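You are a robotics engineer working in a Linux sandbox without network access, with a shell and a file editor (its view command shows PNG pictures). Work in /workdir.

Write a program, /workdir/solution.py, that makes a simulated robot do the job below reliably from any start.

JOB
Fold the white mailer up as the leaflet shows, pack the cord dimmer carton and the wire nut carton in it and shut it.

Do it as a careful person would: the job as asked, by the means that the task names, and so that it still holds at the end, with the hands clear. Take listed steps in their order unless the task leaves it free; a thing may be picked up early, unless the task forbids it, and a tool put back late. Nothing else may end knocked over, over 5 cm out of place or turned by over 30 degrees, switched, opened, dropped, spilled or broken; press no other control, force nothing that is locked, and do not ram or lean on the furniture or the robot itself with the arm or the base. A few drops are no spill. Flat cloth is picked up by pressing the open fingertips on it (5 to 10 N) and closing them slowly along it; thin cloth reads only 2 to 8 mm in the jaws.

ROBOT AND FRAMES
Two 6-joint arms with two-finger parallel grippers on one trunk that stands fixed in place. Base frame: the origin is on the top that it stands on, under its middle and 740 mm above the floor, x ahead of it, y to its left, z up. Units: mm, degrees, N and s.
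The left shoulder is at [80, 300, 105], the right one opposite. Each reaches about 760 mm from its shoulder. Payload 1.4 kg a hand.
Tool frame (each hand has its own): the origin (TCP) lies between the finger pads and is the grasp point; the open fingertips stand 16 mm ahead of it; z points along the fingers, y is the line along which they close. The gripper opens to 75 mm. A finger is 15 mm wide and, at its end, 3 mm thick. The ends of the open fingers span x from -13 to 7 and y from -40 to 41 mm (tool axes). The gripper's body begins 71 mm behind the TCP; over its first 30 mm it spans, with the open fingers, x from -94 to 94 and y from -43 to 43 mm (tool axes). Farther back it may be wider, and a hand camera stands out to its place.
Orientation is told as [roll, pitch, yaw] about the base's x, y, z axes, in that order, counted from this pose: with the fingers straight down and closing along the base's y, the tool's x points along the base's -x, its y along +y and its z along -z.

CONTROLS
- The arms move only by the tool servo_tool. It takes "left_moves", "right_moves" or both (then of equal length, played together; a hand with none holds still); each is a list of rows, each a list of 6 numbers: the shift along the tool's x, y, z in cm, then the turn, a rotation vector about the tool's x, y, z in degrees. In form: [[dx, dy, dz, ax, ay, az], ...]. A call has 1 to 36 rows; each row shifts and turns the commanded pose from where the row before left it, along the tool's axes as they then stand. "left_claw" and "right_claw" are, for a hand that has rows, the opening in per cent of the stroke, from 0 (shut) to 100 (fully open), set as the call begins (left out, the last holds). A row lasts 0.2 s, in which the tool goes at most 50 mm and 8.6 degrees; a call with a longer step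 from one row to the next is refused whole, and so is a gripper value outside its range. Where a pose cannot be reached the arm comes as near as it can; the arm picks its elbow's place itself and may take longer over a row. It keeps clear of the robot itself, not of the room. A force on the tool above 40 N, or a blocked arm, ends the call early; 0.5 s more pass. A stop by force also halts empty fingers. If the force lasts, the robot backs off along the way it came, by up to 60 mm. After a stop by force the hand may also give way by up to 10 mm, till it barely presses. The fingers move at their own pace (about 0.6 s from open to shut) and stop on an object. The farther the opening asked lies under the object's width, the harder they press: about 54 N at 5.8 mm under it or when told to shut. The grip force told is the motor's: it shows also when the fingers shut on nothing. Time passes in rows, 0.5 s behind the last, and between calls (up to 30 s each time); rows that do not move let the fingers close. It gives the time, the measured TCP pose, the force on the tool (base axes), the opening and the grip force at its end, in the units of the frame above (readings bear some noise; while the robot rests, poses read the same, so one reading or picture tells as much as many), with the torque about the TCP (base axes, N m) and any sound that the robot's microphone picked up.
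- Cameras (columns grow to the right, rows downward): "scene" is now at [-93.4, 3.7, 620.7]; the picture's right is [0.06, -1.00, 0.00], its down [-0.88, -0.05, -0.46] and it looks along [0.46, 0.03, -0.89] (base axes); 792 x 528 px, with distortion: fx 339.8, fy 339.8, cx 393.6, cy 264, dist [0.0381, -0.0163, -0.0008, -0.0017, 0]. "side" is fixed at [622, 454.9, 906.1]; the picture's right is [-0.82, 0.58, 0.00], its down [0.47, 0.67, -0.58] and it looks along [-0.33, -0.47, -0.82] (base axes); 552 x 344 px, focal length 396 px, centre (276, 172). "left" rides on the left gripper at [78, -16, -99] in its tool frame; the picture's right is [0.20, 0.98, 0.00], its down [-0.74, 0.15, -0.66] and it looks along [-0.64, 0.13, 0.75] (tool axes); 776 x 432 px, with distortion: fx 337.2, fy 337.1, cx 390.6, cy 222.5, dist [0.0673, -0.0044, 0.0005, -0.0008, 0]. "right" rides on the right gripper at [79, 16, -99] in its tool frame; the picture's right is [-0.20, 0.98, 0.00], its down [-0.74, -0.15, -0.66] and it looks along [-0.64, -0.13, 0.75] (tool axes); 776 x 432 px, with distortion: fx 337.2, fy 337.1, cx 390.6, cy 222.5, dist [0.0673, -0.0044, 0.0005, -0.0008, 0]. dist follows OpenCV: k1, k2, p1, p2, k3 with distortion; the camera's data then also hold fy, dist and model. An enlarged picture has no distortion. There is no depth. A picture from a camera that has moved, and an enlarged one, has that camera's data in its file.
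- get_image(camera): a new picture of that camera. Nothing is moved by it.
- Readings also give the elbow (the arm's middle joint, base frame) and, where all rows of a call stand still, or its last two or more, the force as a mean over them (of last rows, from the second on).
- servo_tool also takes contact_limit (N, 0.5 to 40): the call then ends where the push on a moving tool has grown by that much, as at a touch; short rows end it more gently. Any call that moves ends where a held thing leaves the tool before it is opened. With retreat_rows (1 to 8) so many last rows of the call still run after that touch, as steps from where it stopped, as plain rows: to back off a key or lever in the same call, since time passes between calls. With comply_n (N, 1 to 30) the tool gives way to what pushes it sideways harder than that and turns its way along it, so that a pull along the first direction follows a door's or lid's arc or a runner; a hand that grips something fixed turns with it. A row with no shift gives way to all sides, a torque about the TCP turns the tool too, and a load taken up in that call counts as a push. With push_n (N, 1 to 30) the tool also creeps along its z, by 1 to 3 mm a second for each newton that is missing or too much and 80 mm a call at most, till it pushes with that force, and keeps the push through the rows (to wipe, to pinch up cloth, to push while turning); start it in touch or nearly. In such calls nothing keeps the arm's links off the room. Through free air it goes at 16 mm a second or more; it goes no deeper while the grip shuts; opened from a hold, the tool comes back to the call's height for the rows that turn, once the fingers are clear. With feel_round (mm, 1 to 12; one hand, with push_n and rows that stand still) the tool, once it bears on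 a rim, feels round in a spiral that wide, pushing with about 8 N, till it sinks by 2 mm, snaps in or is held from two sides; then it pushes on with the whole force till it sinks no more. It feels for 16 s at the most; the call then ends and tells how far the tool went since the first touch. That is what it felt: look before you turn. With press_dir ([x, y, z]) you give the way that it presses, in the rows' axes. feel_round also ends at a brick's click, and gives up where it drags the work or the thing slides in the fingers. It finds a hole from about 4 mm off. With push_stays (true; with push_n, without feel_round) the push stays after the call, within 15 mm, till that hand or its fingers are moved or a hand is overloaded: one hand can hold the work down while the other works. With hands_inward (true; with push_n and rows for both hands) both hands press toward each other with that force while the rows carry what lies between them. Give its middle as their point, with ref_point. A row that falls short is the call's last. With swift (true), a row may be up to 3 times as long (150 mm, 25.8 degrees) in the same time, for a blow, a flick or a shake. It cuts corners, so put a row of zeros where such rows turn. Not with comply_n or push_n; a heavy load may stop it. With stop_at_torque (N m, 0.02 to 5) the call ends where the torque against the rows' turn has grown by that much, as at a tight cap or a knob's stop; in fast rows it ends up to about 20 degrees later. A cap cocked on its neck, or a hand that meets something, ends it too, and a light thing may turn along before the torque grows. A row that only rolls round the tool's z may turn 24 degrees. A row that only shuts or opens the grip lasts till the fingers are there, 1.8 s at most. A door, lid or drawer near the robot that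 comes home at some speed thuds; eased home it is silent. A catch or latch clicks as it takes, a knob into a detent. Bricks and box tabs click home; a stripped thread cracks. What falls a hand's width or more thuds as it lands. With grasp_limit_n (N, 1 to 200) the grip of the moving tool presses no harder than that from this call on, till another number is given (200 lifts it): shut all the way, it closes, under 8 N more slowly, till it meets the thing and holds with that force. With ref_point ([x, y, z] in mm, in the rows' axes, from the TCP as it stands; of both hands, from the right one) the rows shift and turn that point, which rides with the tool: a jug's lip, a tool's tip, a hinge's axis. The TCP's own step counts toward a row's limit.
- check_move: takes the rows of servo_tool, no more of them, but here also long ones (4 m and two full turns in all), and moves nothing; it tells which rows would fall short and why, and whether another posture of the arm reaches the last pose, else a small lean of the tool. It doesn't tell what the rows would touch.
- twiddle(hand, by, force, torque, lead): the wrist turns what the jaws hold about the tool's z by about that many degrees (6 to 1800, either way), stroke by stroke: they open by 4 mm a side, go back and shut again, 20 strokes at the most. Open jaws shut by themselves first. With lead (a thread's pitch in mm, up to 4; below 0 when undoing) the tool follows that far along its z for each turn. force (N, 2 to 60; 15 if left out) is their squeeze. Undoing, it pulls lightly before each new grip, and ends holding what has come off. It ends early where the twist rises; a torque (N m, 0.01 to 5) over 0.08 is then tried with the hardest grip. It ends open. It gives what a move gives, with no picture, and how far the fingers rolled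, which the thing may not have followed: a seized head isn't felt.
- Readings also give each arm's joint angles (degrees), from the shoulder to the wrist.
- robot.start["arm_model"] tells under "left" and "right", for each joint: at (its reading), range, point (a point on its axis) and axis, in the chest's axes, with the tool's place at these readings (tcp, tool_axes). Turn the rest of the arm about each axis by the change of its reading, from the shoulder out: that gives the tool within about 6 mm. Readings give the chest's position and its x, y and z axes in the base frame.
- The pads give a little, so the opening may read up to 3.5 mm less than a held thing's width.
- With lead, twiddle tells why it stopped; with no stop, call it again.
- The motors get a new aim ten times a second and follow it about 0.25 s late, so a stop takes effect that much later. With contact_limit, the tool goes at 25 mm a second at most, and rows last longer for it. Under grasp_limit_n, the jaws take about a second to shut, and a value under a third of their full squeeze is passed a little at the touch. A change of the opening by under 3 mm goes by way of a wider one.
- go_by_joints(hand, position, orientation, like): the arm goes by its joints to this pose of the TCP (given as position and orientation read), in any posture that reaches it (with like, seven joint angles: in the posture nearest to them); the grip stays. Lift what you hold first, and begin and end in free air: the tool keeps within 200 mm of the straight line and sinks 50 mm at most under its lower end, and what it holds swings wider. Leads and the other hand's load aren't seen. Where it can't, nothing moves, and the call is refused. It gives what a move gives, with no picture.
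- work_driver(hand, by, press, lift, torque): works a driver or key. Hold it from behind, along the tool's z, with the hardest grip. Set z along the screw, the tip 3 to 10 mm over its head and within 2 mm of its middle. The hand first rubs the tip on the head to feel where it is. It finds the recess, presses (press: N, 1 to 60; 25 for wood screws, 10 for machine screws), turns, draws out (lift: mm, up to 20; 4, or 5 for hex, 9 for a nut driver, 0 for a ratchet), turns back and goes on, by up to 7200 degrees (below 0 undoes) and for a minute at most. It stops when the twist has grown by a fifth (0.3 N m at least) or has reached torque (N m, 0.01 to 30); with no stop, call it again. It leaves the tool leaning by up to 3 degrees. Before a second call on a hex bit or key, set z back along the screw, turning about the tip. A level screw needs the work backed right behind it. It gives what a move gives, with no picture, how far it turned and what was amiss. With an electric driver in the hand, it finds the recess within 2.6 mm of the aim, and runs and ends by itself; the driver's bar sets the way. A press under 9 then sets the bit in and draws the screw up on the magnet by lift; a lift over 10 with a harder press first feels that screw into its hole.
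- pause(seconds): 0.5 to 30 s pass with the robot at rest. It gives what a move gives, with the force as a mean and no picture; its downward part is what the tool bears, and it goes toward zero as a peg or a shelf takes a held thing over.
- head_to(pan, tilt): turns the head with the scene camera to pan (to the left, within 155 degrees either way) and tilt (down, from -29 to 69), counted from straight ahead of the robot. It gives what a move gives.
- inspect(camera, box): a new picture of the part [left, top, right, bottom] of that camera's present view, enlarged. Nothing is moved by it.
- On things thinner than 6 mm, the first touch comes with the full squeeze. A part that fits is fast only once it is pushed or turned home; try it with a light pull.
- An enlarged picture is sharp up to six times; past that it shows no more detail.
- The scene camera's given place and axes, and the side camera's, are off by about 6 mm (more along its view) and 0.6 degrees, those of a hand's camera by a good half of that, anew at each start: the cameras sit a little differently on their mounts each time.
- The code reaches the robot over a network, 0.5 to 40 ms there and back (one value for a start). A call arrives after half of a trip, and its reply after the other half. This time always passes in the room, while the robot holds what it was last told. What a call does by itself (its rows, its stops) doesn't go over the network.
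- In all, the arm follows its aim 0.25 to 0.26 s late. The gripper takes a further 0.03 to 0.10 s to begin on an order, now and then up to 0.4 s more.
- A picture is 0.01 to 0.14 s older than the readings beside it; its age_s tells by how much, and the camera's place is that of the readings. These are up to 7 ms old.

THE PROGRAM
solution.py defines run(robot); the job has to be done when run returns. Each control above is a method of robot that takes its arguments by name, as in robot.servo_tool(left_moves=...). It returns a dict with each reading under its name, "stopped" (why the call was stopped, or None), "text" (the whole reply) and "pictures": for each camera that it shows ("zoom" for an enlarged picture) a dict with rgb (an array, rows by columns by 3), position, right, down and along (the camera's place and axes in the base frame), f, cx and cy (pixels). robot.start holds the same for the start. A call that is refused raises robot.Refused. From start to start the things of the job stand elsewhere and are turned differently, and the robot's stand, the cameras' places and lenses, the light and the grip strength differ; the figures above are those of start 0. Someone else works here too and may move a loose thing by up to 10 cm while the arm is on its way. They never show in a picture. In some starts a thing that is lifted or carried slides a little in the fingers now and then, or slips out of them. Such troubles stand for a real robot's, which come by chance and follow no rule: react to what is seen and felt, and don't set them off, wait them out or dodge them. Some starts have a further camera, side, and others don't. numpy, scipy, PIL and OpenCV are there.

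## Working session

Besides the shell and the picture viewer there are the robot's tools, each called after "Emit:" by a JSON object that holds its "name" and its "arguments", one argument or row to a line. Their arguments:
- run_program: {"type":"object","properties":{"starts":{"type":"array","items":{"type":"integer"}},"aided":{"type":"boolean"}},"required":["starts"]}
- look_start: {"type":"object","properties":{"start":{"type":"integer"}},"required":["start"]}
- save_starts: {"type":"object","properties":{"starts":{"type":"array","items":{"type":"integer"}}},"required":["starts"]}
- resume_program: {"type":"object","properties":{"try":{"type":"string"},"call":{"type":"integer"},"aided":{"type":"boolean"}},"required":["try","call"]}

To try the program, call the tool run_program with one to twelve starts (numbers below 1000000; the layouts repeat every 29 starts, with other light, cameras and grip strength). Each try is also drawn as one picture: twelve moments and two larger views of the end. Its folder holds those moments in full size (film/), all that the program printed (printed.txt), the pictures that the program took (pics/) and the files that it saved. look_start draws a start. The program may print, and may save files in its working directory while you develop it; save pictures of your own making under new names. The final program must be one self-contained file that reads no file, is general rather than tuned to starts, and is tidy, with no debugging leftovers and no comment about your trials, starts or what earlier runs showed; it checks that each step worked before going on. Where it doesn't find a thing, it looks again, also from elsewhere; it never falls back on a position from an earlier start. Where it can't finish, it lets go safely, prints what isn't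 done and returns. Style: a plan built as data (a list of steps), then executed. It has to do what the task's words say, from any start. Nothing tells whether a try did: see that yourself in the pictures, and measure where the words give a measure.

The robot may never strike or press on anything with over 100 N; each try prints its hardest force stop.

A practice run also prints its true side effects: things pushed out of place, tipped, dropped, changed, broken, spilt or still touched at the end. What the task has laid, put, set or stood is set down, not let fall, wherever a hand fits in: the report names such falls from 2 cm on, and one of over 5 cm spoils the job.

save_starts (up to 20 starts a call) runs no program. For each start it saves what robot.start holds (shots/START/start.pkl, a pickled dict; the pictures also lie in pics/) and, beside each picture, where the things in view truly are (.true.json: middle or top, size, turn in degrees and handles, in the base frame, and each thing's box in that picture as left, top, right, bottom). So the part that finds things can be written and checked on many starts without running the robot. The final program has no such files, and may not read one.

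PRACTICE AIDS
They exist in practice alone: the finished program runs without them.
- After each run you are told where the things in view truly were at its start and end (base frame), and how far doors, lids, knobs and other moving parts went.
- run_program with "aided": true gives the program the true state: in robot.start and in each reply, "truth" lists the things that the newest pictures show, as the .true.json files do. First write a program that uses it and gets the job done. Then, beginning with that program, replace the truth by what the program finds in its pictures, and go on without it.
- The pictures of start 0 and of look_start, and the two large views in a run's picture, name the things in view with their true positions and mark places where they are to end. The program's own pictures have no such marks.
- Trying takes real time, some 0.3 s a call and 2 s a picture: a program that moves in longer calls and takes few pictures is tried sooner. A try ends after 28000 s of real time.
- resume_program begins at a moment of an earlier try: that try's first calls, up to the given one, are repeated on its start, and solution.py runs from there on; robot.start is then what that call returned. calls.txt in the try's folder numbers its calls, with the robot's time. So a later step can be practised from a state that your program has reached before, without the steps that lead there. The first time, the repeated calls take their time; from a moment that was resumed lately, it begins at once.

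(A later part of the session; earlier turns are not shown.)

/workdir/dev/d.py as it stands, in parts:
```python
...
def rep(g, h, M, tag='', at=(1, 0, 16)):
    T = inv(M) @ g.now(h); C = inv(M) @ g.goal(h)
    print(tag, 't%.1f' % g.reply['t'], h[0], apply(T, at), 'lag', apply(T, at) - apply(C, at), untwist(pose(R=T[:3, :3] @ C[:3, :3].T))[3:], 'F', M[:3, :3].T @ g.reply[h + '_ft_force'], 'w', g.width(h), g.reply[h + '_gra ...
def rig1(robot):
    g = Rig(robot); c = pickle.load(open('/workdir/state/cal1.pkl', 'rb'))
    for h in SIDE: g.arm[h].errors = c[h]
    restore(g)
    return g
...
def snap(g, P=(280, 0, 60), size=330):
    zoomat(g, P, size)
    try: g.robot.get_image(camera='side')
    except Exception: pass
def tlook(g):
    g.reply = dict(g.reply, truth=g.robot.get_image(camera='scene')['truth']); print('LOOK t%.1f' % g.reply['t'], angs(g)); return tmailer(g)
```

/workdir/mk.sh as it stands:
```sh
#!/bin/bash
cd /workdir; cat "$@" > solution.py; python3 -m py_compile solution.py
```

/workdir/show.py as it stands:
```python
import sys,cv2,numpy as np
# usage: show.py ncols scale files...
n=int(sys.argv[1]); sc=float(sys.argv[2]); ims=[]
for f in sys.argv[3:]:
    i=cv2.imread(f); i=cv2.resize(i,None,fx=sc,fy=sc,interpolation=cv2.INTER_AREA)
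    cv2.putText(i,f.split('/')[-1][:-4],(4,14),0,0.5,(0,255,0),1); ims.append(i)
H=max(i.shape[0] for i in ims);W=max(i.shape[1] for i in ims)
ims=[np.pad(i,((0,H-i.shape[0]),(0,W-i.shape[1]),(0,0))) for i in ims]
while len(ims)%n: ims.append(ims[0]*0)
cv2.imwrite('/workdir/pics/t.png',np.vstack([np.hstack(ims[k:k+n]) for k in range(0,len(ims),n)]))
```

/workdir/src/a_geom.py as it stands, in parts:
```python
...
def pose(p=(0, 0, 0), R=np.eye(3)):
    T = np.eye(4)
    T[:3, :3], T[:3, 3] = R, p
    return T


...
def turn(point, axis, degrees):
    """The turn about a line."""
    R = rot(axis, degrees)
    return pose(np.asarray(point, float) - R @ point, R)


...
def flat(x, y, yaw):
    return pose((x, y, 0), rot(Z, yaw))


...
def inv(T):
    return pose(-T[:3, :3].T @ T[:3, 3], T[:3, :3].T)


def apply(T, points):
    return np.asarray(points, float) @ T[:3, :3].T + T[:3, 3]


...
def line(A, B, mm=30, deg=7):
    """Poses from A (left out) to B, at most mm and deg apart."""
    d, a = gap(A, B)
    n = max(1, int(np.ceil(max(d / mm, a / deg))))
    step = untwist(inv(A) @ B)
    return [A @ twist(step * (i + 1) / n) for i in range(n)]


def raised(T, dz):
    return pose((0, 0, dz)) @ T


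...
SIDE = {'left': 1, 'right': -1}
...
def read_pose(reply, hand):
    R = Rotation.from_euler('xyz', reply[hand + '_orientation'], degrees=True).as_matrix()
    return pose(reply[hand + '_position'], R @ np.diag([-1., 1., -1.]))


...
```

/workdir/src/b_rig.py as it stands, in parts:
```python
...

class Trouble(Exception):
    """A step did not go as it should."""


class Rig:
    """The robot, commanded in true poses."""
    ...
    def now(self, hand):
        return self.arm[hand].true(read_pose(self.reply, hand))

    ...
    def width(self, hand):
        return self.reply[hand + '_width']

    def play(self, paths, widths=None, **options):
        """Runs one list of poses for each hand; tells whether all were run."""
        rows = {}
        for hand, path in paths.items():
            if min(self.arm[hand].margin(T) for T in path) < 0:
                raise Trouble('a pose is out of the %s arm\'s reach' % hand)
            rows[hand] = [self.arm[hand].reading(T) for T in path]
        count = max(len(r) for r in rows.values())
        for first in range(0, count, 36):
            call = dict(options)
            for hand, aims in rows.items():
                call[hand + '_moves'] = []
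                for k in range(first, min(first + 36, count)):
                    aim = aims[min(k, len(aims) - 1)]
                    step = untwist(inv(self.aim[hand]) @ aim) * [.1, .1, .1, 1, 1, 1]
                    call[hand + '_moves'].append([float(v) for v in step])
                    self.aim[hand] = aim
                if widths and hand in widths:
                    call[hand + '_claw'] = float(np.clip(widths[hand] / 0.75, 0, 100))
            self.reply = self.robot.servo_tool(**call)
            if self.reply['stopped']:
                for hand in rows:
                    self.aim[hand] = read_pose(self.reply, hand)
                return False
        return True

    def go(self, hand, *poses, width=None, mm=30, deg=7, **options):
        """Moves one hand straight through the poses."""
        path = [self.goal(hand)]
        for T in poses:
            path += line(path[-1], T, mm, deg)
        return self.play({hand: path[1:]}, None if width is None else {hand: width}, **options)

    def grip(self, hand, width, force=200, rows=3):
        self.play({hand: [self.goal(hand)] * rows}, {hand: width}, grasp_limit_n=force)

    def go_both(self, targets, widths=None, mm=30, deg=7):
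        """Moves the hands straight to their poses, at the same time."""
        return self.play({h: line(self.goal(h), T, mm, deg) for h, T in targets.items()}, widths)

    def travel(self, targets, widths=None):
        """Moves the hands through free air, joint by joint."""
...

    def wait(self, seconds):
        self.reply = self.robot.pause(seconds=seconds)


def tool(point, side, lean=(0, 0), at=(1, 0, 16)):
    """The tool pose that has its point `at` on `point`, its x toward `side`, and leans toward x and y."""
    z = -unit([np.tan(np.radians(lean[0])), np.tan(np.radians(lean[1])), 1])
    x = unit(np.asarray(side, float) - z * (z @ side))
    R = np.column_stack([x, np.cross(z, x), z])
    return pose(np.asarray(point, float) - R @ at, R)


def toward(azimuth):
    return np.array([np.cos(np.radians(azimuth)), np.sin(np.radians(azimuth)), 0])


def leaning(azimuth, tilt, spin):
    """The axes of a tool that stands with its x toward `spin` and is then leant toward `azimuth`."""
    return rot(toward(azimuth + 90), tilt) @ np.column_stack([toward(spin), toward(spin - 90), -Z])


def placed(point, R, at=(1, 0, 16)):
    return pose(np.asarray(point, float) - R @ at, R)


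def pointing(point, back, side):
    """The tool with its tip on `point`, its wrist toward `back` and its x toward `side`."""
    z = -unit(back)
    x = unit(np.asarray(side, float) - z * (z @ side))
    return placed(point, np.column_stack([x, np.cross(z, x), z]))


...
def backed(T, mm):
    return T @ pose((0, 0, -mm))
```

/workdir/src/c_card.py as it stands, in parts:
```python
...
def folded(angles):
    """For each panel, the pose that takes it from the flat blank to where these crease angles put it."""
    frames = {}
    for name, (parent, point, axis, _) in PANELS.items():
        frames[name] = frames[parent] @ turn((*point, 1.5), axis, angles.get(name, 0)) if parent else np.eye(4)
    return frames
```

```bash
cd /workdir && python3 - <<'E'
s=open('src/b_rig.py').read()
s=s.replace('''    def wait(self''','''    def steer(self, paths, axes=(1, 1, 1), rows=4, rounds=3, most=30):
        """Follows the paths against a load: along `axes`, what the tips trail by is added to the aim."""
        lead = {h: np.zeros(3) for h in paths}
        count = max(len(p) for p in paths.values())
        for first in range(0, count + rounds * rows, rows):
            parts = {h: p[first:first + rows] or p[-1:] for h, p in paths.items()}
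            self.play({h: [pose(lead[h]) @ T for T in part] for h, part in parts.items()})
            trail = {h: (apply(part[-1], TIP) - apply(self.now(h), TIP)) * axes for h, part in parts.items()}
            worst = max(np.linalg.norm(t) for t in trail.values())
            if first + rows >= count and worst < 1.2:
                break
            for hand in paths:
                lead[hand] += trail[hand]
                lead[hand] *= min(1, most / (np.linalg.norm(lead[hand]) + 1e-9))
        return worst

    def wait(self''')
s=s.replace('''class Trouble(''','''TIP = (1, 0, 16)


class Trouble(''').replace('at=(1, 0, 16)','at=TIP')
open('src/b_rig.py','w').write(s)
E
cat > dev/g1.py <<'E'

HOME = {h: tool([340, 340 * s, 110], -X) for h, s in SIDE.items()}
def drag(g, M, goal, depth=3):
    P = {h: tool([0, 118 * s, 3], -X, (0, 0)) for h, s in SIDE.items()}
    g.travel({h: raised(M @ P[h], 60) for h in SIDE}, {h: 30 for h in SIDE})
    g.go_both({h: raised(M @ P[h], -depth) for h in SIDE})
    path = line(M, goal, 12, 3)
    g.steer({h: [raised(K @ P[h], -depth) for K in path] for h in SIDE}, (1, 1, 0))
    for h in SIDE: rep(g, h, goal, 'dragged')
    g.go_both({h: raised(goal @ P[h], -depth) for h in SIDE})
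    g.go_both({h: raised(goal @ P[h], 60) for h in SIDE})
def roll(g, M, top):
    h = 'left'
    P = lambda a, w, d, x=44: M @ tool([x, 40, 3 - d], Y, (-a, 0), (1, -w / 2, 16))
    g.travel({h: P(-2.5, 75, -50)}, {h: 75}); g.go(h, P(-2.5, 75, -8), P(-2.5, 75, 0), P(-2.5, 75, 14))
    g.grip(h, 45, 14, 1); w = g.width(h); rep(g, h, M, 'closed', (1, -w / 2, 16))
    x = apply(inv(M) @ g.now(h), (1, -w / 2, 16))[0]
    for a in np.linspace(0, top, 1 + int(top // 12 + 1))[1:]:
        g.go(h, P(a, g.width(h), 14 - a / 20, x), deg=3); rep(g, h, M, 'roll %d' % a, (1, -g.width(h) / 2, 16))
    g.wait(7); rep(g, h, M, 'held')
    g.go(h, P(top * .5, g.width(h), 12, x), deg=4); rep(g, h, M, 'back')
    g.go(h, P(top * .5, 75, 10, x), width=75, grasp_limit_n=200)
    g.go(h, P(top * .4, 75, -2, x), P(0, 75, -50, x))
def run(robot):
    g = rig1(robot); M = flat(296, 7.4, 5.3); goal = flat(280, 0, 30)
    drag(g, M, goal); M = tlook(g)
    g.travel({'right': HOME['right']})
    roll(g, M, 13); M = tlook(g)
    roll(g, M, 50); M = tlook(g); snap(g)
E
./mk.sh src/a_geom.py src/b_rig.py src/c_card.py dev/d.py dev/g1.py
```

```text
(no output)
```

Emit:
{"name": "run_program", "arguments": {
  "starts": [1],
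  "aided": true
}}

```text
start 1: the program ran to its end; ended at 63 s after 37 calls; force stops 0; side effects: none; picture: runs/027_start1/film.png
truly, at the start (base frame, mm): white mailer middle [296.0, 7.0, 2.0], turned 95.0 degrees; cord dimmer carton middle [250.0, 429.0, 9.0], turned 46.0 degrees; white mailer inside top [292.0, 7.0, 3.0], turned 95.0 degrees; wire nut carton middle [250.0, -322.0, 9.0], turned -56.0 degrees; white mailer left inner wall middle [314.0, -181.0, 2.0], turned to -0.0 degrees (shut 90.0, open 0.0); white mailer left wall top middle [311.0, -147.0, 2.0], turned to -0.0 degrees (shut 90.0, open 0.0); yellow t-shirt middle [50.0, 578.0, 35.0], its own corners (two of the hem, then the upper outer ends) [[77.0, 536.0, 1.0], [40.0, 576.0, 1.0], [77.0, 691.0, 1.0], [86.0, 608.0, 1.0]], the middle of its top edge [71.0, 610.0, 58.0], 16% lying open; white mailer left front ear middle [388.0, -92.0, 2.0], turned to -0.0 degrees (shut 90.0, open 0.0); white mailer left outer wall middle [308.0, -112.0, 2.0], turned to -0.0 degrees (shut 90.0, open 0.0); white mailer left back ear middle [225.0, -108.0, 2.0], turned to 0.0 degrees (shut 90.0, open 0.0); white mailer right inner wall middle [278.0, 195.0, 2.0], turned to -0.0 degrees (shut 90.0, open 0.0); white mailer front wall middle [378.0, 15.0, 2.0], turned to 0.0 degrees (shut 90.0, open 0.0); white mailer left lid wing middle [142.0, -108.0, 2.0], turned to 0.0 degrees (shut 90.0, open 0.0); white mailer right wall top middle [281.0, 161.0, 2.0], turned to -0.0 degrees (shut 90.0, open 0.0); white mailer back wall middle [213.0, -1.0, 2.0], turned to -0.0 degrees (shut 90.0, open 0.0); white mailer right outer wall middle [285.0, 127.0, 2.0], turned to -0.0 degrees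 (shut 90.0, open 0.0)
truly, at the end (base frame, mm): white mailer middle [277.0, 0.0, 2.0], turned 113.0 degrees; cord dimmer carton middle [250.0, 429.0, 9.0], turned 46.0 degrees; white mailer inside top [274.0, -2.0, 3.0], turned 113.0 degrees; wire nut carton middle [250.0, -322.0, 9.0], turned -56.0 degrees; white mailer front wall middle [353.0, 32.0, 5.0], turned to 6.4 degrees (shut 90.0, open 0.0); white mailer right front ear middle [310.0, 130.0, 5.0], turned to 0.0 degrees (shut 90.0, open 0.0); white mailer right outer wall middle [231.0, 110.0, 2.0], turned to 0.1 degrees (shut 90.0, open 0.0); white mailer left front ear middle [394.0, -68.0, 5.0], turned to 0.0 degrees (shut 90.0, open 0.0); white mailer right wall top middle [217.0, 142.0, 2.0], turned to 0.4 degrees (shut 90.0, open 0.0); white mailer back wall middle [201.0, -33.0, 2.0], turned to -0.1 degrees (shut 90.0, open 0.0); white mailer right inner wall middle [204.0, 173.0, 2.0], turned to -0.0 degrees (shut 90.0, open 0.0); white mailer left outer wall middle [324.0, -111.0, 2.0], turned to -0.0 degrees (shut 90.0, open 0.0); white mailer right back ear middle [160.0, 67.0, 2.0], turned to 0.1 degrees (shut 90.0, open 0.0); white mailer left inner wall middle [351.0, -174.0, 2.0], turned to -0.0 degrees (shut 90.0, open 0.0); white mailer left wall top middle [337.0, -143.0, 2.0], turned to 0.1 degrees (shut 90.0, open 0.0); white mailer left back ear middle [244.0, -131.0, 2.0], turned to 0.0 degrees (shut 90.0, open 0.0)
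truly, parts that move: white mailer left inner wall turns from 90 (shut) to 0 (open) degrees: -0 at the start, -0 to -0 on the way, -0 at the end; white mailer left wall top turns from 90 (shut) to 0 (open) degrees: -0 at the start, -0 to 0.2 on the way, 0.1 at the end; white mailer left front ear turns from 90 (shut) to 0 (open) degrees: -0 at the start, -0 to -0 on the way, 0 at the end; white mailer left outer wall turns from 90 (shut) to 0 (open) degrees: -0 at the start, -0 to 0.2 on the way, -0 at the end; white mailer left back ear turns from 90 (shut) to 0 (open) degrees: 0 at the start, 0 to 0.1 on the way, 0 at the end; white mailer right inner wall turns from 90 (shut) to 0 (open) degrees: -0 at the start, -0 to -0 on the way, -0 at the end; white mailer front wall turns from 90 (shut) to 0 (open) degrees: 0 at the start, 0 to 23.2 on the way, 6.4 at the end; white mailer left lid wing turns from 90 (shut) to 0 (open) degrees: 0 at the start, 0 to 0 on the way, 0 at the end
dragged t9.4 l [ -1.2 117.8   1.9] lag [ 8.5 -9.8  1.9] [-2.1 -2.3 -0.2] F [ 4.2 -2.1 10.9] w 29.3 0.1  M ([276.0, -3.0, 2.0], 114.0, 0) 
dragged t9.4 r [   1.7 -117.9    1.8] lag [-4.   0.5  1.8] [-0.   1.  -0.6] F [1.  1.1 2.7] w 29.5 0.0  M ([276.0, -3.0, 2.0], 114.0, 0) 
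LOOK t11.2 M ([276.0, -3.0, 2.0], 114.0, 0) 
closed t23.1 l [47.1 40.3 -0.2] lag [ 0.   0.3 11. ] [-0.1 -0.3  0.2] F [ 1.5 -2.8 23.8] w 68.9 9.0  M ([277.0, -2.0, 2.0], 113.0, 0) 
roll 6 t24.3 l [46.2 40.5 -0.4] lag [-1.1  0.5 10.3] [-0.3  0.3 -0.2] F [ 1.1 -3.  23.9] w 68.4 14.1  M ([277.0, -2.0, 2.0], 113.0, 0) frwa=9.2
roll 13 t25.4 l [47.1 40.7  0.2] lag [-0.2  0.7 10.5] [-0.2 -0.  -0. ] F [ 0.  -2.2 23.8] w 67.9 11.9  M ([277.0, -2.0, 2.0], 113.0, 0) frwa=17.0
held t32.9 l [80.4 40.7  7.9] lag [ 0.   0.7 10.6] [-0.2 -0.1 -0.1] F [ 0.7 -1.7 22.7] w 67.7 11.2  M ([277.0, -2.0, 2.0], 113.0, 0) frwa=17.0
back t33.8 l [81.7 40.5  4.6] lag [1.  0.5 9.7] [-0.2 -0.4  0. ] F [ 1.  -1.3 21.9] w 67.9 12.8  M ([277.0, -2.0, 2.0], 113.0, 0) frwa=10.1
LOOK t36.2 M ([277.0, -2.0, 2.0], 113.0, 0) frwa=5.3
closed t43.8 l [47.1 41.9 -0.2] lag [-0.2  1.9 10.9] [-0.1 -0.3  0.1] F [ 2.3 -1.5 23.6] w 68.4 13.0  M ([279.0, -1.0, 2.0], 113.0, 0) frwa=5.3
roll 10 t45.3 l [46.4 41.9  0.2] lag [-1.   1.9 10.6] [-0.1  0.3 -0.2] F [ 0.2 -2.3 23.6] w 67.7 9.8  M ([279.0, -1.0, 2.0], 113.0, 0) frwa=18.4
roll 20 t46.7 l [54.4 41.9  1.4] lag [ 3.5  1.9 10. ] [ 0.4 -1.5 -0.4] F [-1.4 -1.6 19.4] w 59.5 4.7  M ([277.0, -2.0, 2.0], 113.0, 0) frwa=23.2
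roll 30 t48.6 l [59.7 41.7  2.6] lag [6.3 1.7 8.5] [ 0.9 -2.2 -0.7] F [-1.5 -0.1 10.6] w 45.1 0.0  M ([280.0, 1.0, 2.0], 112.0, 0) frwa=6.1
roll 40 t49.9 l [57.4 41.3  2.1] lag [10.3  1.3 11.1] [ 0.9 -3.3 -0.9] F [1.2 0.  7.7] w 45.1 0.0  M ([280.0, 1.0, 2.0], 112.0, 0) frwa=6.2
roll 50 t51.2 l [55.9 40.7  3. ] lag [ 8.9  0.7 11.5] [ 0.8 -3.5 -0.7] F [2.4 0.5 4.6] w 45.1 0.1  M ([280.0, 1.0, 2.0], 112.0, 0) frwa=6.3
held t58.7 l [69.3 40.3 21.1] lag [ 7.7  0.3 12.3] [ 0.9 -3.5 -0.8] F [1.5 0.5 5.7] w 45.1 0.1  M ([280.0, 1.0, 2.0], 112.0, 0) frwa=6.3
back t60.8 l [77.8 41.1 12.2] lag [10.3  1.1 11.7] [ 0.9 -3.7 -0.9] F [-0.2  0.7 11.8] w 45.1 0.0  M ([280.0, 1.0, 2.0], 112.0, 0) frwa=6.3
LOOK t63.3 M ([277.0, 0.0, 2.0], 113.0, 0) frwa=6.4
```

```bash
cd /workdir && sed -n 5,14p runs/027_start1/calls.txt && python3 - <<'E'
s=open('dev/g1.py').read()
s=s[:s.index('def roll')]+'''def roll(g, M, top, lim, d=15):
    h = 'left'
    P = lambda a, w, d, x=44: M @ tool([x, 40, 3 - d], Y, (-a, 0), (1, -w / 2, 16))
    g.travel({h: P(-2.5, 75, -50)}, {h: 75}); g.go(h, P(-2.5, 75, -8), P(-2.5, 75, 0), P(-2.5, 75, d))
    g.grip(h, 45, lim, 1); w = g.width(h); rep(g, h, M, 'closed', (1, -w / 2, 16))
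    x = apply(inv(M) @ g.now(h), (1, -w / 2, 16))[0]
    for a in np.arange(6, top + 1, 7):
        g.go(h, P(a, g.width(h), d, x), deg=3); rep(g, h, M, 'roll %d' % a, (1, -g.width(h) / 2, 16))
        if g.width(h) < 50: break
    g.go(h, P(a * .5, g.width(h), 12, x), deg=4)
    g.go(h, P(a * .5, 75, 10, x), width=75, grasp_limit_n=200)
    g.go(h, P(a * .4, 75, -2, x), P(0, 75, -50, x))
def run(robot):
    g = rig1(robot); M = flat(276, -3, 23.6)
    roll(g, M, 50, 7); M = tlook(g)
    roll(g, M, 50, 7); M = tlook(g); snap(g)
'''
open('dev/g1.py','w').write(s)
E
./mk.sh src/a_geom.py src/b_rig.py src/c_card.py dev/d.py dev/g1.py
```

```text
5 7.1 s servo_tool
6 7.8 s servo_tool
7 8.6 s servo_tool
8 9.4 s servo_tool
9 10.1 s servo_tool
10 11.2 s servo_tool
11 11.2 s get_image
12 13.2 s servo_tool
13 16.3 s servo_tool
14 17.6 s servo_tool
```

Emit:
{"name": "resume_program", "arguments": {
  "try": "027_start1",
  "call": 11,
  "aided": true
}}

```text
start 1: the program ran to its end; ended at 30 s after 18 calls; force stops 0; side effects: none; picture: runs/028_start1/film.png
truly, at the start (base frame, mm): white mailer middle [296.0, 7.0, 2.0], turned 95.0 degrees; cord dimmer carton middle [250.0, 429.0, 9.0], turned 46.0 degrees; white mailer inside top [292.0, 7.0, 3.0], turned 95.0 degrees; wire nut carton middle [250.0, -322.0, 9.0], turned -56.0 degrees; white mailer left inner wall middle [314.0, -181.0, 2.0], turned to -0.0 degrees (shut 90.0, open 0.0); white mailer left wall top middle [311.0, -147.0, 2.0], turned to -0.0 degrees (shut 90.0, open 0.0); yellow t-shirt middle [50.0, 578.0, 35.0], its own corners (two of the hem, then the upper outer ends) [[77.0, 536.0, 1.0], [40.0, 576.0, 1.0], [77.0, 691.0, 1.0], [86.0, 608.0, 1.0]], the middle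 of its top edge [71.0, 610.0, 58.0], 16% lying open; white mailer left front ear middle [388.0, -92.0, 2.0], turned to -0.0 degrees (shut 90.0, open 0.0); white mailer left outer wall middle [308.0, -112.0, 2.0], turned to -0.0 degrees (shut 90.0, open 0.0); white mailer left back ear middle [225.0, -108.0, 2.0], turned to 0.0 degrees (shut 90.0, open 0.0); white mailer right inner wall middle [278.0, 195.0, 2.0], turned to -0.0 degrees (shut 90.0, open 0.0); white mailer front wall middle [378.0, 15.0, 2.0], turned to 0.0 degrees (shut 90.0, open 0.0); white mailer left lid wing middle [142.0, -108.0, 2.0], turned to 0.0 degrees (shut 90.0, open 0.0); white mailer right wall top middle [281.0, 161.0, 2.0], turned to -0.0 degrees (shut 90.0, open 0.0); white mailer back wall middle [213.0, -1.0, 2.0], turned to -0.0 degrees (shut 90.0, open 0.0); white mailer right outer wall middle [285.0, 127.0, 2.0], turned to -0.0 degrees (shut 90.0, open 0.0)
truly, at the end (base frame, mm): white mailer middle [270.0, -10.0, 2.0], turned 114.0 degrees; cord dimmer carton middle [250.0, 429.0, 9.0], turned 46.0 degrees; white mailer inside top [266.0, -11.0, 3.0], turned 114.0 degrees; wire nut carton middle [250.0, -322.0, 9.0], turned -56.0 degrees; white mailer left outer wall middle [318.0, -119.0, 2.0], turned to -0.1 degrees (shut 90.0, open 0.0); white mailer right front ear middle [301.0, 122.0, 2.0], turned to -0.1 degrees (shut 90.0, open 0.0); white mailer left wall top middle [332.0, -151.0, 2.0], turned to 0.2 degrees (shut 90.0, open 0.0); white mailer left front ear middle [387.0, -75.0, 2.0], turned to 0.0 degrees (shut 90.0, open 0.0); white mailer left inner wall middle [345.0, -182.0, 2.0], turned to 0.0 degrees (shut 90.0, open 0.0); white mailer front wall middle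 [345.0, 24.0, 2.0], turned to -0.4 degrees (shut 90.0, open 0.0); white mailer left back ear middle [238.0, -141.0, 2.0], turned to 0.1 degrees (shut 90.0, open 0.0); white mailer right outer wall middle [221.0, 100.0, 2.0], turned to 0.0 degrees (shut 90.0, open 0.0); white mailer right wall top middle [207.0, 132.0, 2.0], turned to 0.5 degrees (shut 90.0, open 0.0); white mailer right inner wall middle [194.0, 163.0, 2.0], turned to -0.0 degrees (shut 90.0, open 0.0); white mailer back wall middle [193.0, -43.0, 2.0], turned to 0.1 degrees (shut 90.0, open 0.0); white mailer right back ear middle [152.0, 56.0, 2.0], turned to 0.1 degrees (shut 90.0, open 0.0)
truly, parts that move: white mailer left inner wall turns from 90 (shut) to 0 (open) degrees: -0 at the start, -0 to -0 on the way, 0 at the end; white mailer left wall top turns from 90 (shut) to 0 (open) degrees: -0 at the start, -0 to 0.2 on the way, 0.2 at the end; white mailer left front ear turns from 90 (shut) to 0 (open) degrees: -0 at the start, -0 to -0 on the way, 0 at the end; white mailer left outer wall turns from 90 (shut) to 0 (open) degrees: -0 at the start, -0.1 to -0 on the way, -0.1 at the end; white mailer left back ear turns from 90 (shut) to 0 (open) degrees: 0 at the start, 0 to 0.1 on the way, 0.1 at the end; white mailer right inner wall turns from 90 (shut) to 0 (open) degrees: -0 at the start, -0 to -0 on the way, -0 at the end; white mailer front wall turns from 90 (shut) to 0 (open) degrees: 0 at the start, -0.7 to 0.1 on the way, -0.4 at the end; white mailer left lid wing turns from 90 (shut) to 0 (open) degrees: 0 at the start, 0 to 0 on the way, 0 at the end
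restored /workdir/runs/027_start1/aims.pkl 11.2
  TEXT left hand out of reach, approached as far as the arm can: row 10 (row 10: the arm would meet the other arm; short by 7.0 mm and 5.0 degrees)
  TEXT left hand out of reach, approached as far as the arm can: row 4 (row 4: the arm would meet the other arm; short by 15.0 mm and 0.0 degrees)
closed t17.6 l [28.4 59.1 13.5] lag [-30.5  19.1  26.1] [ 0.9 -0.8 26.9] F [ 0.2  0.5 -0.5] w 45.1 0.0  M ([276.0, -3.0, 2.0], 114.0, 0) 
  TEXT left hand out of reach, approached as far as the arm can: row 1 (row 1: the arm would meet the other arm; short by 12.0 mm and 3.0 degrees)
roll 6 t18.3 l [28.4 59.1 13.5] lag [-0.  19.1 25.5] [-1.1  7.5 26.9] F [ 0.1 -0.1 -0.3] w 45.1 0.1  M ([276.0, -3.0, 2.0], 114.0, 0) 
LOOK t21.4 M ([276.0, -3.0, 2.0], 114.0, 0) 
closed t25.8 l [61.1 77.7  8.9] lag [ 2.2 37.7 21.5] [-0.1  6.2 26.6] F [1.6 1.4 4.7] w 45.1 0.1  M ([270.0, -9.0, 2.0], 114.0, 0) 
roll 6 t26.9 l [57.9 75.6  8.1] lag [-3.4 35.6 20.1] [-0.8  8.  26.6] F [-0.3 -0.1 -0.7] w 44.9 0.0  M ([270.0, -10.0, 2.0], 114.0, 0) 
LOOK t30.1 M ([270.0, -10.0, 2.0], 114.0, 0)
```

```bash
cd /workdir && python3 - <<'E'
s=open('src/b_rig.py').read()
s=s.replace('''            if self.reply['stopped']:
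                for hand in rows:
                    self.aim[hand] = read_pose(self.reply, hand)
                return False
''','''            short = 'out of reach' in self.reply['text']
            if self.reply['stopped'] or short:
                for hand in rows:
                    self.aim[hand] = read_pose(self.reply, hand)
                if short:
                    raise Trouble('an arm fell short of its pose')
                return False
''')
open('src/b_rig.py','w').write(s)
E
sed -i "s/M = flat(276, -3, 23.6)/M = flat(276, -3, 23.6); g.travel({'right': HOME['right']})/" dev/g1.py; ./mk.sh src/a_geom.py src/b_rig.py src/c_card.py dev/d.py dev/g1.py
```

```text
(no output)
```

Emit:
{"name": "resume_program", "arguments": {
  "try": "027_start1",
  "call": 11,
  "aided": true
}}

```text
start 1: the program ran to its end; ended at 45 s after 23 calls; force stops 0; side effects: none; picture: runs/029_start1/film.png
truly, at the start (base frame, mm): white mailer middle [296.0, 7.0, 2.0], turned 95.0 degrees; cord dimmer carton middle [250.0, 429.0, 9.0], turned 46.0 degrees; white mailer inside top [292.0, 7.0, 3.0], turned 95.0 degrees; wire nut carton middle [250.0, -322.0, 9.0], turned -56.0 degrees; white mailer left inner wall middle [314.0, -181.0, 2.0], turned to -0.0 degrees (shut 90.0, open 0.0); white mailer left wall top middle [311.0, -147.0, 2.0], turned to -0.0 degrees (shut 90.0, open 0.0); yellow t-shirt middle [50.0, 578.0, 35.0], its own corners (two of the hem, then the upper outer ends) [[77.0, 536.0, 1.0], [40.0, 576.0, 1.0], [77.0, 691.0, 1.0], [86.0, 608.0, 1.0]], the middle of its top edge [71.0, 610.0, 58.0], 16% lying open; white mailer left front ear middle [388.0, -92.0, 2.0], turned to -0.0 degrees (shut 90.0, open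 0.0); white mailer left outer wall middle [308.0, -112.0, 2.0], turned to -0.0 degrees (shut 90.0, open 0.0); white mailer left back ear middle [225.0, -108.0, 2.0], turned to 0.0 degrees (shut 90.0, open 0.0); white mailer right inner wall middle [278.0, 195.0, 2.0], turned to -0.0 degrees (shut 90.0, open 0.0); white mailer front wall middle [378.0, 15.0, 2.0], turned to 0.0 degrees (shut 90.0, open 0.0); white mailer left lid wing middle [142.0, -108.0, 2.0], turned to 0.0 degrees (shut 90.0, open 0.0); white mailer right wall top middle [281.0, 161.0, 2.0], turned to -0.0 degrees (shut 90.0, open 0.0); white mailer back wall middle [213.0, -1.0, 2.0], turned to -0.0 degrees (shut 90.0, open 0.0); white mailer right outer wall middle [285.0, 127.0, 2.0], turned to -0.0 degrees (shut 90.0, open 0.0)
truly, at the end (base frame, mm): white mailer middle [283.0, 2.0, 2.0], turned 113.0 degrees; cord dimmer carton middle [250.0, 429.0, 9.0], turned 46.0 degrees; white mailer inside top [279.0, 0.0, 3.0], turned 113.0 degrees; wire nut carton middle [250.0, -322.0, 9.0], turned -56.0 degrees; white mailer front wall middle [359.0, 34.0, 4.0], turned to 4.6 degrees (shut 90.0, open 0.0); white mailer right front ear middle [316.0, 132.0, 4.0], turned to 0.1 degrees (shut 90.0, open 0.0); white mailer right outer wall middle [236.0, 112.0, 2.0], turned to 0.1 degrees (shut 90.0, open 0.0); white mailer right wall top middle [222.0, 144.0, 2.0], turned to 0.5 degrees (shut 90.0, open 0.0); white mailer left front ear middle [400.0, -66.0, 4.0], turned to 0.0 degrees (shut 90.0, open 0.0); white mailer back wall middle [206.0, -31.0, 2.0], turned to -0.0 degrees (shut 90.0, open 0.0); white mailer right inner wall middle [209.0, 175.0, 2.0], turned to -0.0 degrees (shut 90.0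, open 0.0); white mailer right back ear middle [166.0, 69.0, 2.0], turned to 0.1 degrees (shut 90.0, open 0.0); white mailer left outer wall middle [330.0, -109.0, 2.0], turned to 0.3 degrees (shut 90.0, open 0.0); white mailer left inner wall middle [357.0, -172.0, 2.0], turned to -0.0 degrees (shut 90.0, open 0.0); white mailer left wall top middle [343.0, -141.0, 2.0], turned to 0.1 degrees (shut 90.0, open 0.0); white mailer left back ear middle [250.0, -129.0, 2.0], turned to 0.1 degrees (shut 90.0, open 0.0)
truly, parts that move: white mailer left inner wall turns from 90 (shut) to 0 (open) degrees: -0 at the start, -0 to -0 on the way, -0 at the end; white mailer left wall top turns from 90 (shut) to 0 (open) degrees: -0 at the start, -0 to 0.2 on the way, 0.1 at the end; white mailer left front ear turns from 90 (shut) to 0 (open) degrees: -0 at the start, -0 to -0 on the way, 0 at the end; white mailer left outer wall turns from 90 (shut) to 0 (open) degrees: -0 at the start, -0 to 0.3 on the way, 0.3 at the end; white mailer left back ear turns from 90 (shut) to 0 (open) degrees: 0 at the start, 0 to 0.1 on the way, 0.1 at the end; white mailer right inner wall turns from 90 (shut) to 0 (open) degrees: -0 at the start, -0 to -0 on the way, -0 at the end; white mailer front wall turns from 90 (shut) to 0 (open) degrees: 0 at the start, 0 to 17 on the way, 4.6 at the end; white mailer left lid wing turns from 90 (shut) to 0 (open) degrees: 0 at the start, 0 to 0 on the way, 0 at the end
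restored /workdir/runs/027_start1/aims.pkl 11.2
closed t23.1 l [46.3 41.8 -0.7] lag [-0.1  1.8 11.4] [ 0.3 -0.2  0.2] F [ 2.  -2.7 23.6] w 70.1 4.3  M ([277.0, -2.0, 2.0], 113.0, 0) 
roll 6 t25.0 l [48.8 41.8 -0.3] lag [-5.6  1.8 10.9] [-0.1  1.1  0.1] F [-0.4 -2.1 24.9] w 54.0 0.1  M ([277.0, -2.0, 2.0], 113.0, 0) 
roll 13 t26.1 l [49.8 41.2  0.5] lag [-1.2  1.2 11.5] [ 0.1 -0.3  0.1] F [-2.9 -1.4 24.6] w 44.6 0.1  M ([278.0, -1.0, 2.0], 113.0, 0) 
LOOK t28.8 M ([278.0, -1.0, 2.0], 113.0, 0) 
closed t36.4 l [47.3 42.3 -0.3] lag [-0.3  2.3 11.8] [-0.  -0.2  0.1] F [-0.  -2.8 24.7] w 67.9 10.7  M ([279.0, 0.0, 2.0], 113.0, 0) 
roll 6 t37.5 l [45.5 43.  -1.1] lag [-1.9  3.  10.9] [ 0.1  0.8 -0.3] F [ 2.2 -2.2 23.9] w 67.7 8.8  M ([279.0, 0.0, 2.0], 113.0, 0) frwa=8.6
roll 13 t38.6 l [47.2 43.  -0.4] lag [-0.3  3.  11.5] [ 0.3  0.2 -0. ] F [-0.3 -1.6 23.4] w 67.4 7.0  M ([279.0, 0.0, 2.0], 113.0, 0) frwa=17.0
roll 20 t40.4 l [51.3 42.2  0.9] lag [-3.   2.2 10.4] [ 0.4  0.1 -0.4] F [-5.3 -1.8 23.4] w 52.6 0.0  M ([281.0, 1.0, 2.0], 113.0, 0) frwa=4.6
roll 27 t42.0 l [53.  42.1  1.2] lag [ 2.4  2.1 11.5] [ 0.9 -1.6 -1. ] F [-7.  -0.2 21.7] w 45.1 0.0  M ([283.0, 2.0, 2.0], 113.0, 0) frwa=4.6
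LOOK t45.2 M ([283.0, 2.0, 2.0], 113.0, 0) frwa=4.6
```

```bash
cd /workdir
python3 - <<'E'
s=open('dev/g1.py').read()
s=s[:s.index('def roll')]+'''def roll(g, M, top=13, lim=13, d=14):
    h = 'left'
    P = lambda a, w, d, x=44: M @ tool([x, 40, 3 - d], Y, (-a, 0), (1, -w / 2, 16))
    g.travel({h: P(-2.5, 75, -50)}, {h: 75}); g.go(h, P(-2.5, 75, -8), P(-2.5, 75, 0), P(-2.5, 75, d))
    g.grip(h, 45, lim, 1); w = g.width(h); rep(g, h, M, 'closed', (1, -w / 2, 16))
    x = apply(inv(M) @ g.now(h), (1, -w / 2, 16))[0]
    g.go(h, P(top, w, d, x), deg=3); rep(g, h, M, 'roll', (1, -g.width(h) / 2, 16))
    g.wait(5)
    g.go(h, P(top * .5, g.width(h), 12, x), deg=4)
    g.go(h, P(top * .5, 75, 10, x), width=75, grasp_limit_n=200)
    g.go(h, P(top * .4, 75, -2, x), P(0, 75, -50, x))
def front(g, M):
    h, o = 'left', 'right'
    B = M @ placed([-175, -110, 3], leaning(240, 8, 150))
    G = pointing([51.5 + 35, 66, 1.5], toward(30), toward(120))
    W = lambda a: M @ folded({'front': a})['front'] @ G
    R = (inv(M) @ W(40))[:3, :3]
    low = (7, -18, 16) if R[2, 1] > 0 else (7, 18, 16)
    E = lambda x, z: M @ placed([x, 70, z], R, low)
    g.travel({o: raised(B, 50), h: E(126, 40)}, {o: 10, h: 30})
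    g.go_both({o: raised(B, -8), h: E(124, -0.5)}); rep(g, o, M, 'B'); rep(g, h, M, 'A', low)
    g.go(h, E(106, -0.5), mm=5); rep(g, h, M, 'under', low)
    g.go(h, W(40), mm=6); rep(g, h, M, 'in'); snap(g)
    g.grip(h, 0); rep(g, h, M, 'pinch')
    g.play({h: [raised(W(a), -6) for a in np.linspace(45, 142, 16)]}); rep(g, h, M, 'fold'); snap(g)
    g.wait(9); rep(g, h, M, 'held')
    g.play({h: [raised(W(a), -2) for a in np.linspace(136, 84, 9)]}); rep(g, h, M, 'back')
    def S(phi, strut=18):
        K = M @ turn([-51.5, 0, 1.5], -Y, phi) @ pose((-strut, 0, 0))
        return K @ folded({'front': 84 - .38 * phi})['front'] @ G
    g.go(h, S(0), mm=6); rep(g, h, M, 'strut')
    for k in range(0, 100, 25):
        g.play({h: [S(p) for p in np.linspace(k + 5, k + 25, 5)]}); rep(g, h, M, 'swing')
    snap(g); g.wait(9); rep(g, h, M, 'held'); rep(g, o, M, 'B')
    g.play({h: [S(p, 10) for p in np.linspace(95, 60, 8)]})
    g.go(o, raised(B, 15), M @ placed([-185, -190, 40], leaning(240, 8, 150)))
    g.play({h: [S(p, 0) for p in np.linspace(55, 0, 12)]}); rep(g, h, M, 'down')
    g.go(h, W(84), width=30); g.go(h, backed(W(84), 70))
def run(robot):
    g = rig1(robot); M = flat(276, -3, 23.6)
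    drag(g, M, flat(280, 0, 31)); M = tlook(g)
    g.travel({'right': HOME['right']})
    roll(g, M); M = tlook(g)
    front(g, M); M = tlook(g); snap(g)
'''
open('dev/g1.py','w').write(s)
E
./mk.sh src/a_geom.py src/b_rig.py src/c_card.py dev/d.py dev/g1.py
```

```text
(no output)
```

Emit:
{"name": "resume_program", "arguments": {
  "try": "027_start1",
  "call": 11,
  "aided": true
}}

```text
start 1: the program crashed; ended at 70 s after 35 calls; force stops 0; side effects: pm box front is still touched; pm box left dust is still touched; picture: runs/030_start1/film.png
truly, at the start (base frame, mm): white mailer middle [296.0, 7.0, 2.0], turned 95.0 degrees; cord dimmer carton middle [250.0, 429.0, 9.0], turned 46.0 degrees; white mailer inside top [292.0, 7.0, 3.0], turned 95.0 degrees; wire nut carton middle [250.0, -322.0, 9.0], turned -56.0 degrees; white mailer left inner wall middle [314.0, -181.0, 2.0], turned to -0.0 degrees (shut 90.0, open 0.0); white mailer left wall top middle [311.0, -147.0, 2.0], turned to -0.0 degrees (shut 90.0, open 0.0); yellow t-shirt middle [50.0, 578.0, 35.0], its own corners (two of the hem, then the upper outer ends) [[77.0, 536.0, 1.0], [40.0, 576.0, 1.0], [77.0, 691.0, 1.0], [86.0, 608.0, 1.0]], the middle of its top edge [71.0, 610.0, 58.0], 16% lying open; white mailer left front ear middle [388.0, -92.0, 2.0], turned to -0.0 degrees (shut 90.0, open 0.0); white mailer left outer wall middle [308.0, -112.0, 2.0], turned to -0.0 degrees (shut 90.0, open 0.0); white mailer left back ear middle [225.0, -108.0, 2.0], turned to 0.0 degrees (shut 90.0, open 0.0); white mailer right inner wall middle [278.0, 195.0, 2.0], turned to -0.0 degrees (shut 90.0, open 0.0); white mailer front wall middle [378.0, 15.0, 2.0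], turned to 0.0 degrees (shut 90.0, open 0.0); white mailer left lid wing middle [142.0, -108.0, 2.0], turned to 0.0 degrees (shut 90.0, open 0.0); white mailer right wall top middle [281.0, 161.0, 2.0], turned to -0.0 degrees (shut 90.0, open 0.0); white mailer back wall middle [213.0, -1.0, 2.0], turned to -0.0 degrees (shut 90.0, open 0.0); white mailer right outer wall middle [285.0, 127.0, 2.0], turned to -0.0 degrees (shut 90.0, open 0.0)
truly, at the end (base frame, mm): white mailer middle [230.0, -13.0, 58.0], turned 121.0 degrees; cord dimmer carton middle [250.0, 429.0, 9.0], turned 46.0 degrees; white mailer inside top [227.0, -15.0, 55.0], turned 121.0 degrees; wire nut carton middle [250.0, -322.0, 9.0], turned -56.0 degrees; white mailer left lid wing middle [170.0, -165.0, 1.0], turned to 1.2 degrees (shut 90.0, open 0.0); white mailer right front ear middle [167.0, 73.0, 123.0], turned to -1.1 degrees (shut 90.0, open 0.0); white mailer front wall middle [222.0, -20.0, 121.0], turned to 82.2 degrees (shut 90.0, open 0.0); white mailer left back ear middle [244.0, -129.0, 5.0], turned to 1.4 degrees (shut 90.0, open 0.0); white mailer right outer wall middle [168.0, 89.0, 61.0], turned to 0.0 degrees (shut 90.0, open 0.0); white mailer lid middle [118.0, -80.0, 3.0], turned to 5.8 degrees (shut 90.0, open 0.0); white mailer right wall top middle [149.0, 119.0, 62.0], turned to 0.5 degrees (shut 90.0, open 0.0); white mailer right back ear middle [133.0, 55.0, 9.0], turned to 0.1 degrees (shut 90.0, open 0.0); white mailer tuck flap middle [51.0, -120.0, 3.0], turned to 0.1 degrees (shut 90.0, open 0.0); white mailer right inner wall middle [132.0, 148.0, 63.0], turned to -0.0 degrees (shut 90.0, open 0.0); white mailer left outer wall middle [292.0, -116.0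, 56.0], turned to 0.8 degrees (shut 90.0, open 0.0); white mailer back wall middle [187.0, -38.0, 7.0], turned to 64.2 degrees (shut 90.0, open 0.0)
truly, parts that move: white mailer left inner wall turns from 90 (shut) to 0 (open) degrees: -0 at the start, -0 to -0 on the way, 0 at the end; white mailer left wall top turns from 90 (shut) to 0 (open) degrees: -0 at the start, -0 to 0.3 on the way, 0.3 at the end; white mailer left front ear turns from 90 (shut) to 0 (open) degrees: -0 at the start, -0 to -0 on the way, 0 at the end; white mailer left outer wall turns from 90 (shut) to 0 (open) degrees: -0 at the start, -0 to 0.8 on the way, 0.8 at the end; white mailer left back ear turns from 90 (shut) to 0 (open) degrees: 0 at the start, 0 to 1.4 on the way, 1.4 at the end; white mailer right inner wall turns from 90 (shut) to 0 (open) degrees: -0 at the start, -0 to -0 on the way, -0 at the end; white mailer front wall turns from 90 (shut) to 0 (open) degrees: 0 at the start, 0 to 142.7 on the way, 82.2 at the end; white mailer left lid wing turns from 90 (shut) to 0 (open) degrees: 0 at the start, -0.2 to 2 on the way, 1.2 at the end
-0.2  0.4] w 30.0 0.1  M ([275.0, -3.0, 2.0], 117.0, 0) frwa=5.4
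in t45.8 l [82.7 65.5 20.7] lag [ 4.4 -0.5 -3.3] [-0.5 -1.3 -0.2] F [ 4.2  1.  -0.4] w 30.2 0.9  M ([274.0, -2.0, 8.0], 117.0, 5) frwa=6.4 li=2.2 bawa=2.3
pinch t47.2 l [78.5 66.7 26.3] lag [0.2 0.7 2.3] [0.5 0.3 0.5] F [4.7 3.5 3. ] w 2.6 57.1  M ([273.0, -2.0, 2.0], 117.0, 0) frwa=38.6
fold t50.9 l [25.  60.6 25.7] lag [ 1.1 -5.4  8.6] [-1.1 -1.5 -0.1] F [-4.3  2.4 11.1] w 2.9 57.2  M ([278.0, -5.0, 2.0], 116.0, 0) rifrea=-4.7 frwa=140.6
held t60.4 l [24.5 60.7 24.4] lag [ 0.6 -5.3  7.3] [-0.7 -1.6 -0.5] F [-3.7  0.7  7.9] w 2.6 56.8  M ([278.0, -5.0, 2.0], 116.0, 0) rifrea=-12.9 frwa=142.7
back t62.7 l [57.9 58.6 39.9] lag [ 2.8 -7.4  5.6] [-2.1 -1.1 -0.8] F [-1.   3.7  9.5] w 2.6 57.0  M ([278.0, -5.0, 2.0], 116.0, 0) rifrea=-1.1 frwa=85.0
strut t64.1 l [52.9 58.8 40.8] lag [15.7 -7.2  4.5] [-1.7 -4.7 -1.1] F [5.1 0.7 6.5] w 2.6 57.4  M ([278.0, -5.0, 2.0], 116.0, 0) rifrea=-1.1 frwa=90.0
swing t65.6 l [30.8 67.7 74.3] lag [11.   1.7  2.3] [ 0.5 -2.9  0.9] F [ 2.   1.7 -1. ] w 2.6 57.1  M ([267.0, 0.0, 23.0], 119.0, 12) leliwi=2.0 rifrea=-1.1 frwa=91.9 lebaea=1.4 li=6.8 bawa=4.7 leouwa=0.8
swing t67.1 l [  2.7  72.2 103.7] lag [14.3  6.2  5.4] [ 0.7 -4.   1.9] F [4.2 0.7 0.2] w 2.6 57.2  M ([255.0, -1.0, 45.0], 120.0, 27) leliwi=2.0 rifrea=-1.1 frwa=93.9 lebaea=1.4 li=15.4 bawa=11.2 leouwa=0.8
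swing t68.6 l [-30.3  74.3 125.2] lag [21.9  8.3 15. ] [ 0.8 -7.1  1.9] F [6.3 3.4 2.5] w 2.6 57.1  M ([242.0, -6.0, 66.0], 121.0, 41) leliwi=1.1 rifrea=-1.1 frwa=98.9 lebaea=1.4 li=27.2 bawa=13.9 leouwa=0.8
Traceback (most recent call last):
  File "solution.py", line 439, in run
    front(g, M); M = tlook(g); snap(g)
    ~~~~~^^^^^^
  File "solution.py", line 428, in front
    g.play({h: [S(p) for p in np.linspace(k + 5, k + 25, 5)]}); rep(g, h, M, 'swing')
    ~~~~~~^^^^^^^^^^^^^^^^^^^^^^^^^^^^^^^^^^^^^^^^^^^^^^^^^^^^
  File "solution.py", line 373, in _p2
    r = _play2(self, *a, **k); _aims[key(self.reply)] = dict(self.aim); pickle.dump(_aims, open('aims.pkl', 'wb')); return r
  File "solution.py", line 350, in _p
    r = _play(self, *a, **k)
  File "solution.py", line 196, in play
    raise Trouble('an arm fell short of its pose')
<run_path>.Trouble: an arm fell short of its pose
```

```bash
cd /workdir && head -c 2500 runs/030_start1/printed.txt; ls runs/030_start1/pics runs/030_start1/film; cat runs/030_start1/calls.txt | tr '\n' ';'; python3 show.py 3 0.6 runs/030_start1/pics/*zoom.png runs/030_start1/pics/*side.png
```

```text
restored /workdir/runs/027_start1/aims.pkl 11.2
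dragged t15.6 l [  0.1 117.    1.7] lag [ 6.2 -4.6  1.7] [-0.9 -1.5 -0.3] F [ 3.9 -0.8  7.6] w 29.5 0.0  M ([274.0, -4.0, 2.0], 117.0, 0) 
dragged t15.6 r [   0.6 -118.     1.8] lag [-5.  -0.4  1.8] [-0.   1.1 -0.4] F [-1.  -0.8  1.9] w 29.5 0.0  M ([274.0, -4.0, 2.0], 117.0, 0) 
LOOK t17.5 M ([274.0, -4.0, 2.0], 117.0, 0) 
closed t29.2 l [45.7 41.9 -0.8] lag [-1.2  1.9 10.3] [-0.1 -0.2  0.2] F [ 2.1 -3.1 23.9] w 69.1 8.8  M ([275.0, -3.0, 2.0], 117.0, 0) 
roll t31.0 l [45.7 41.9 -0.3] lag [-0.5  1.9 10.6] [-0.  -0.2 -0. ] F [ 0.9 -2.5 23.2] w 68.2 13.3  M ([275.0, -3.0, 2.0], 117.0, 0) frwa=17.3
LOOK t39.8 M ([275.0, -3.0, 2.0], 117.0, 0) frwa=5.4
B t43.1 r [-177.1 -109.6    0.3] lag [-2.1  0.4  5.3] [0.1 0.7 0.1] F [ 1.4 -3.9 24. ] w 9.4 0.2  M ([275.0, -3.0, 2.0], 117.0, 0) frwa=5.4
A t43.1 l [126.2  70.    0.8] lag [2.2 0.  1.3] [ 0.  -0.3  0.1] F [-0.5  0.3  0.2] w 30.0 0.0  M ([275.0, -3.0, 2.0], 117.0, 0) frwa=5.4
under t44.5 l [109.   69.3   0.6] lag [ 3.  -0.7  1.1] [-0.3 -0.6  0.3] F [ 1.1 -0.2  0.4] w 30.0 0.1  M ([275.0, -3.0, 2.0], 117.0, 0) frwa=5.4
in t45.8 l [82.7 65.5 20.7] lag [ 4.4 -0.5 -3.3] [-0.5 -1.3 -0.2] F [ 4.2  1.  -0.4] w 30.2 0.9  M ([274.0, -2.0, 8.0], 117.0, 5) frwa=6.4 li=2.2 bawa=2.3
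pinch t47.2 l [78.5 66.7 26.3] lag [0.2 0.7 2.3] [0.5 0.3 0.5] F [4.7 3.5 3. ] w 2.6 57.1  M ([273.0, -2.0, 2.0], 117.0, 0) frwa=38.6
fold t50.9 l [25.  60.6 25.7] lag [ 1.1 -5.4  8.6] [-1.1 -1.5 -0.1] F [-4.3  2.4 11.1] w 2.9 57.2  M ([278.0, -5.0, 2.0], 116.0, 0) rifrea=-4.7 frwa=140.6
held t60.4 l [24.5 60.7 24.4] lag [ 0.6 -5.3  7.3] [-0.7 -1.6 -0.5] F [-3.7  0.7  7.9] w 2.6 56.8  M ([278.0, -5.0, 2.0], 116.0, 0) rifrea=-12.9 frwa=142.7
back t62.7 l [57.9 58.6 39.9] lag [ 2.8 -7.4  5.6] [-2.1 -1.1 -0.8] F [-1.   3.7  9.5] w 2.6 57.0  M ([278.0, -5.0, 2.0], 116.0, 0) rifrea=-1.1 frwa=85.0
strut t64.1 l [52.9 58.8 40.8] lag [15.7 -7.2  4.5] [-1.7 -4.7 -1.1] F [5.1 0.7 6.5] w 2.6 57.4  M ([278.0, -5.0, 2.0], 116.0, 0) rifrea=-1.1 frwa=90.0
swing t65.6 l [30.8 67.7 74.3] lag [11.   1.7  2.3] [ 0.5 -2.9  0.9] F [ 2.   1.7 -1. ] w 2.6 57.1  M ([267.0, 0.0, 23.0], 119.0, 12) leliwi=2.0 rifrea=-1.1 frwa=91.9 lebaea=1.4 li=6.8 bawa=4.7 leouwa=0.8
swing t67.1 l [  2.7  72.2 103.7] lag [14.3  6.2  5.4] [ 0.7 -4.   1.9] F [4.2 0.7 0.2] w 2.6 57.2  M ([255.0, -1.0, 45.0], 120.0, 27) leliwi=2.0 rifrea=-1.1 frwa=93.9 lebaea=1.4 li=15.4 bawa=11.2 leouwa=0.8
swing t68.6 l [-30.3  74.3 125.2] lag [21.9  8.3 15. runs/030_start1/film:
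00_11s.png
01_11s.png
02_16s.png
03_17s.png
04_24s.png
05_29s.png
06_40s.png
07_46s.png
08_51s.png
09_60s.png
10_66s.png
11_70s.png

runs/030_start1/pics:
015_scene.json
015_scene.png
024_scene.json
024_scene.png
037_scene.json
037_scene.png
043_zoom.json
043_zoom.png
044_side.json
044_side.png
048_zoom.json
048_zoom.png
049_side.json
049_side.png
1 2.6 s servo_tool;2 3.7 s servo_tool;3 5.1 s servo_tool;4 6.4 s servo_tool;5 7.1 s servo_tool;6 7.8 s servo_tool;7 8.6 s servo_tool;8 9.4 s servo_tool;9 10.1 s servo_tool;10 11.2 s servo_tool;11 11.2 s get_image;12 12.0 s servo_tool;13 13.1 s servo_tool;14 14.2 s servo_tool;15 14.9 s servo_tool;16 15.6 s servo_tool;17 16.3 s servo_tool;18 17.5 s servo_tool;19 17.5 s get_image;20 19.4 s servo_tool;21 22.3 s servo_tool;22 23.7 s servo_tool;23 29.2 s servo_tool;24 31.0 s servo_tool;25 36.5 s pause;26 37.4 s servo_tool;27 38.6 s servo_tool;28 39.8 s servo_tool;29 39.8 s get_image;30 42.2 s servo_tool;31 43.1 s servo_tool;32 44.5 s servo_tool;33 45.8 s servo_tool;34 45.8 s inspect;35 45.8 s get_image;36 47.2 s servo_tool;37 50.9 s servo_tool;38 50.9 s inspect;39 50.9 s get_image;40 60.4 s pause;41 62.7 s servo_tool;42 64.1 s servo_tool;43 65.6 s servo_tool;44 67.1 s servo_tool;45 68.6 s servo_tool;46 70.2 s servo_tool;
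```

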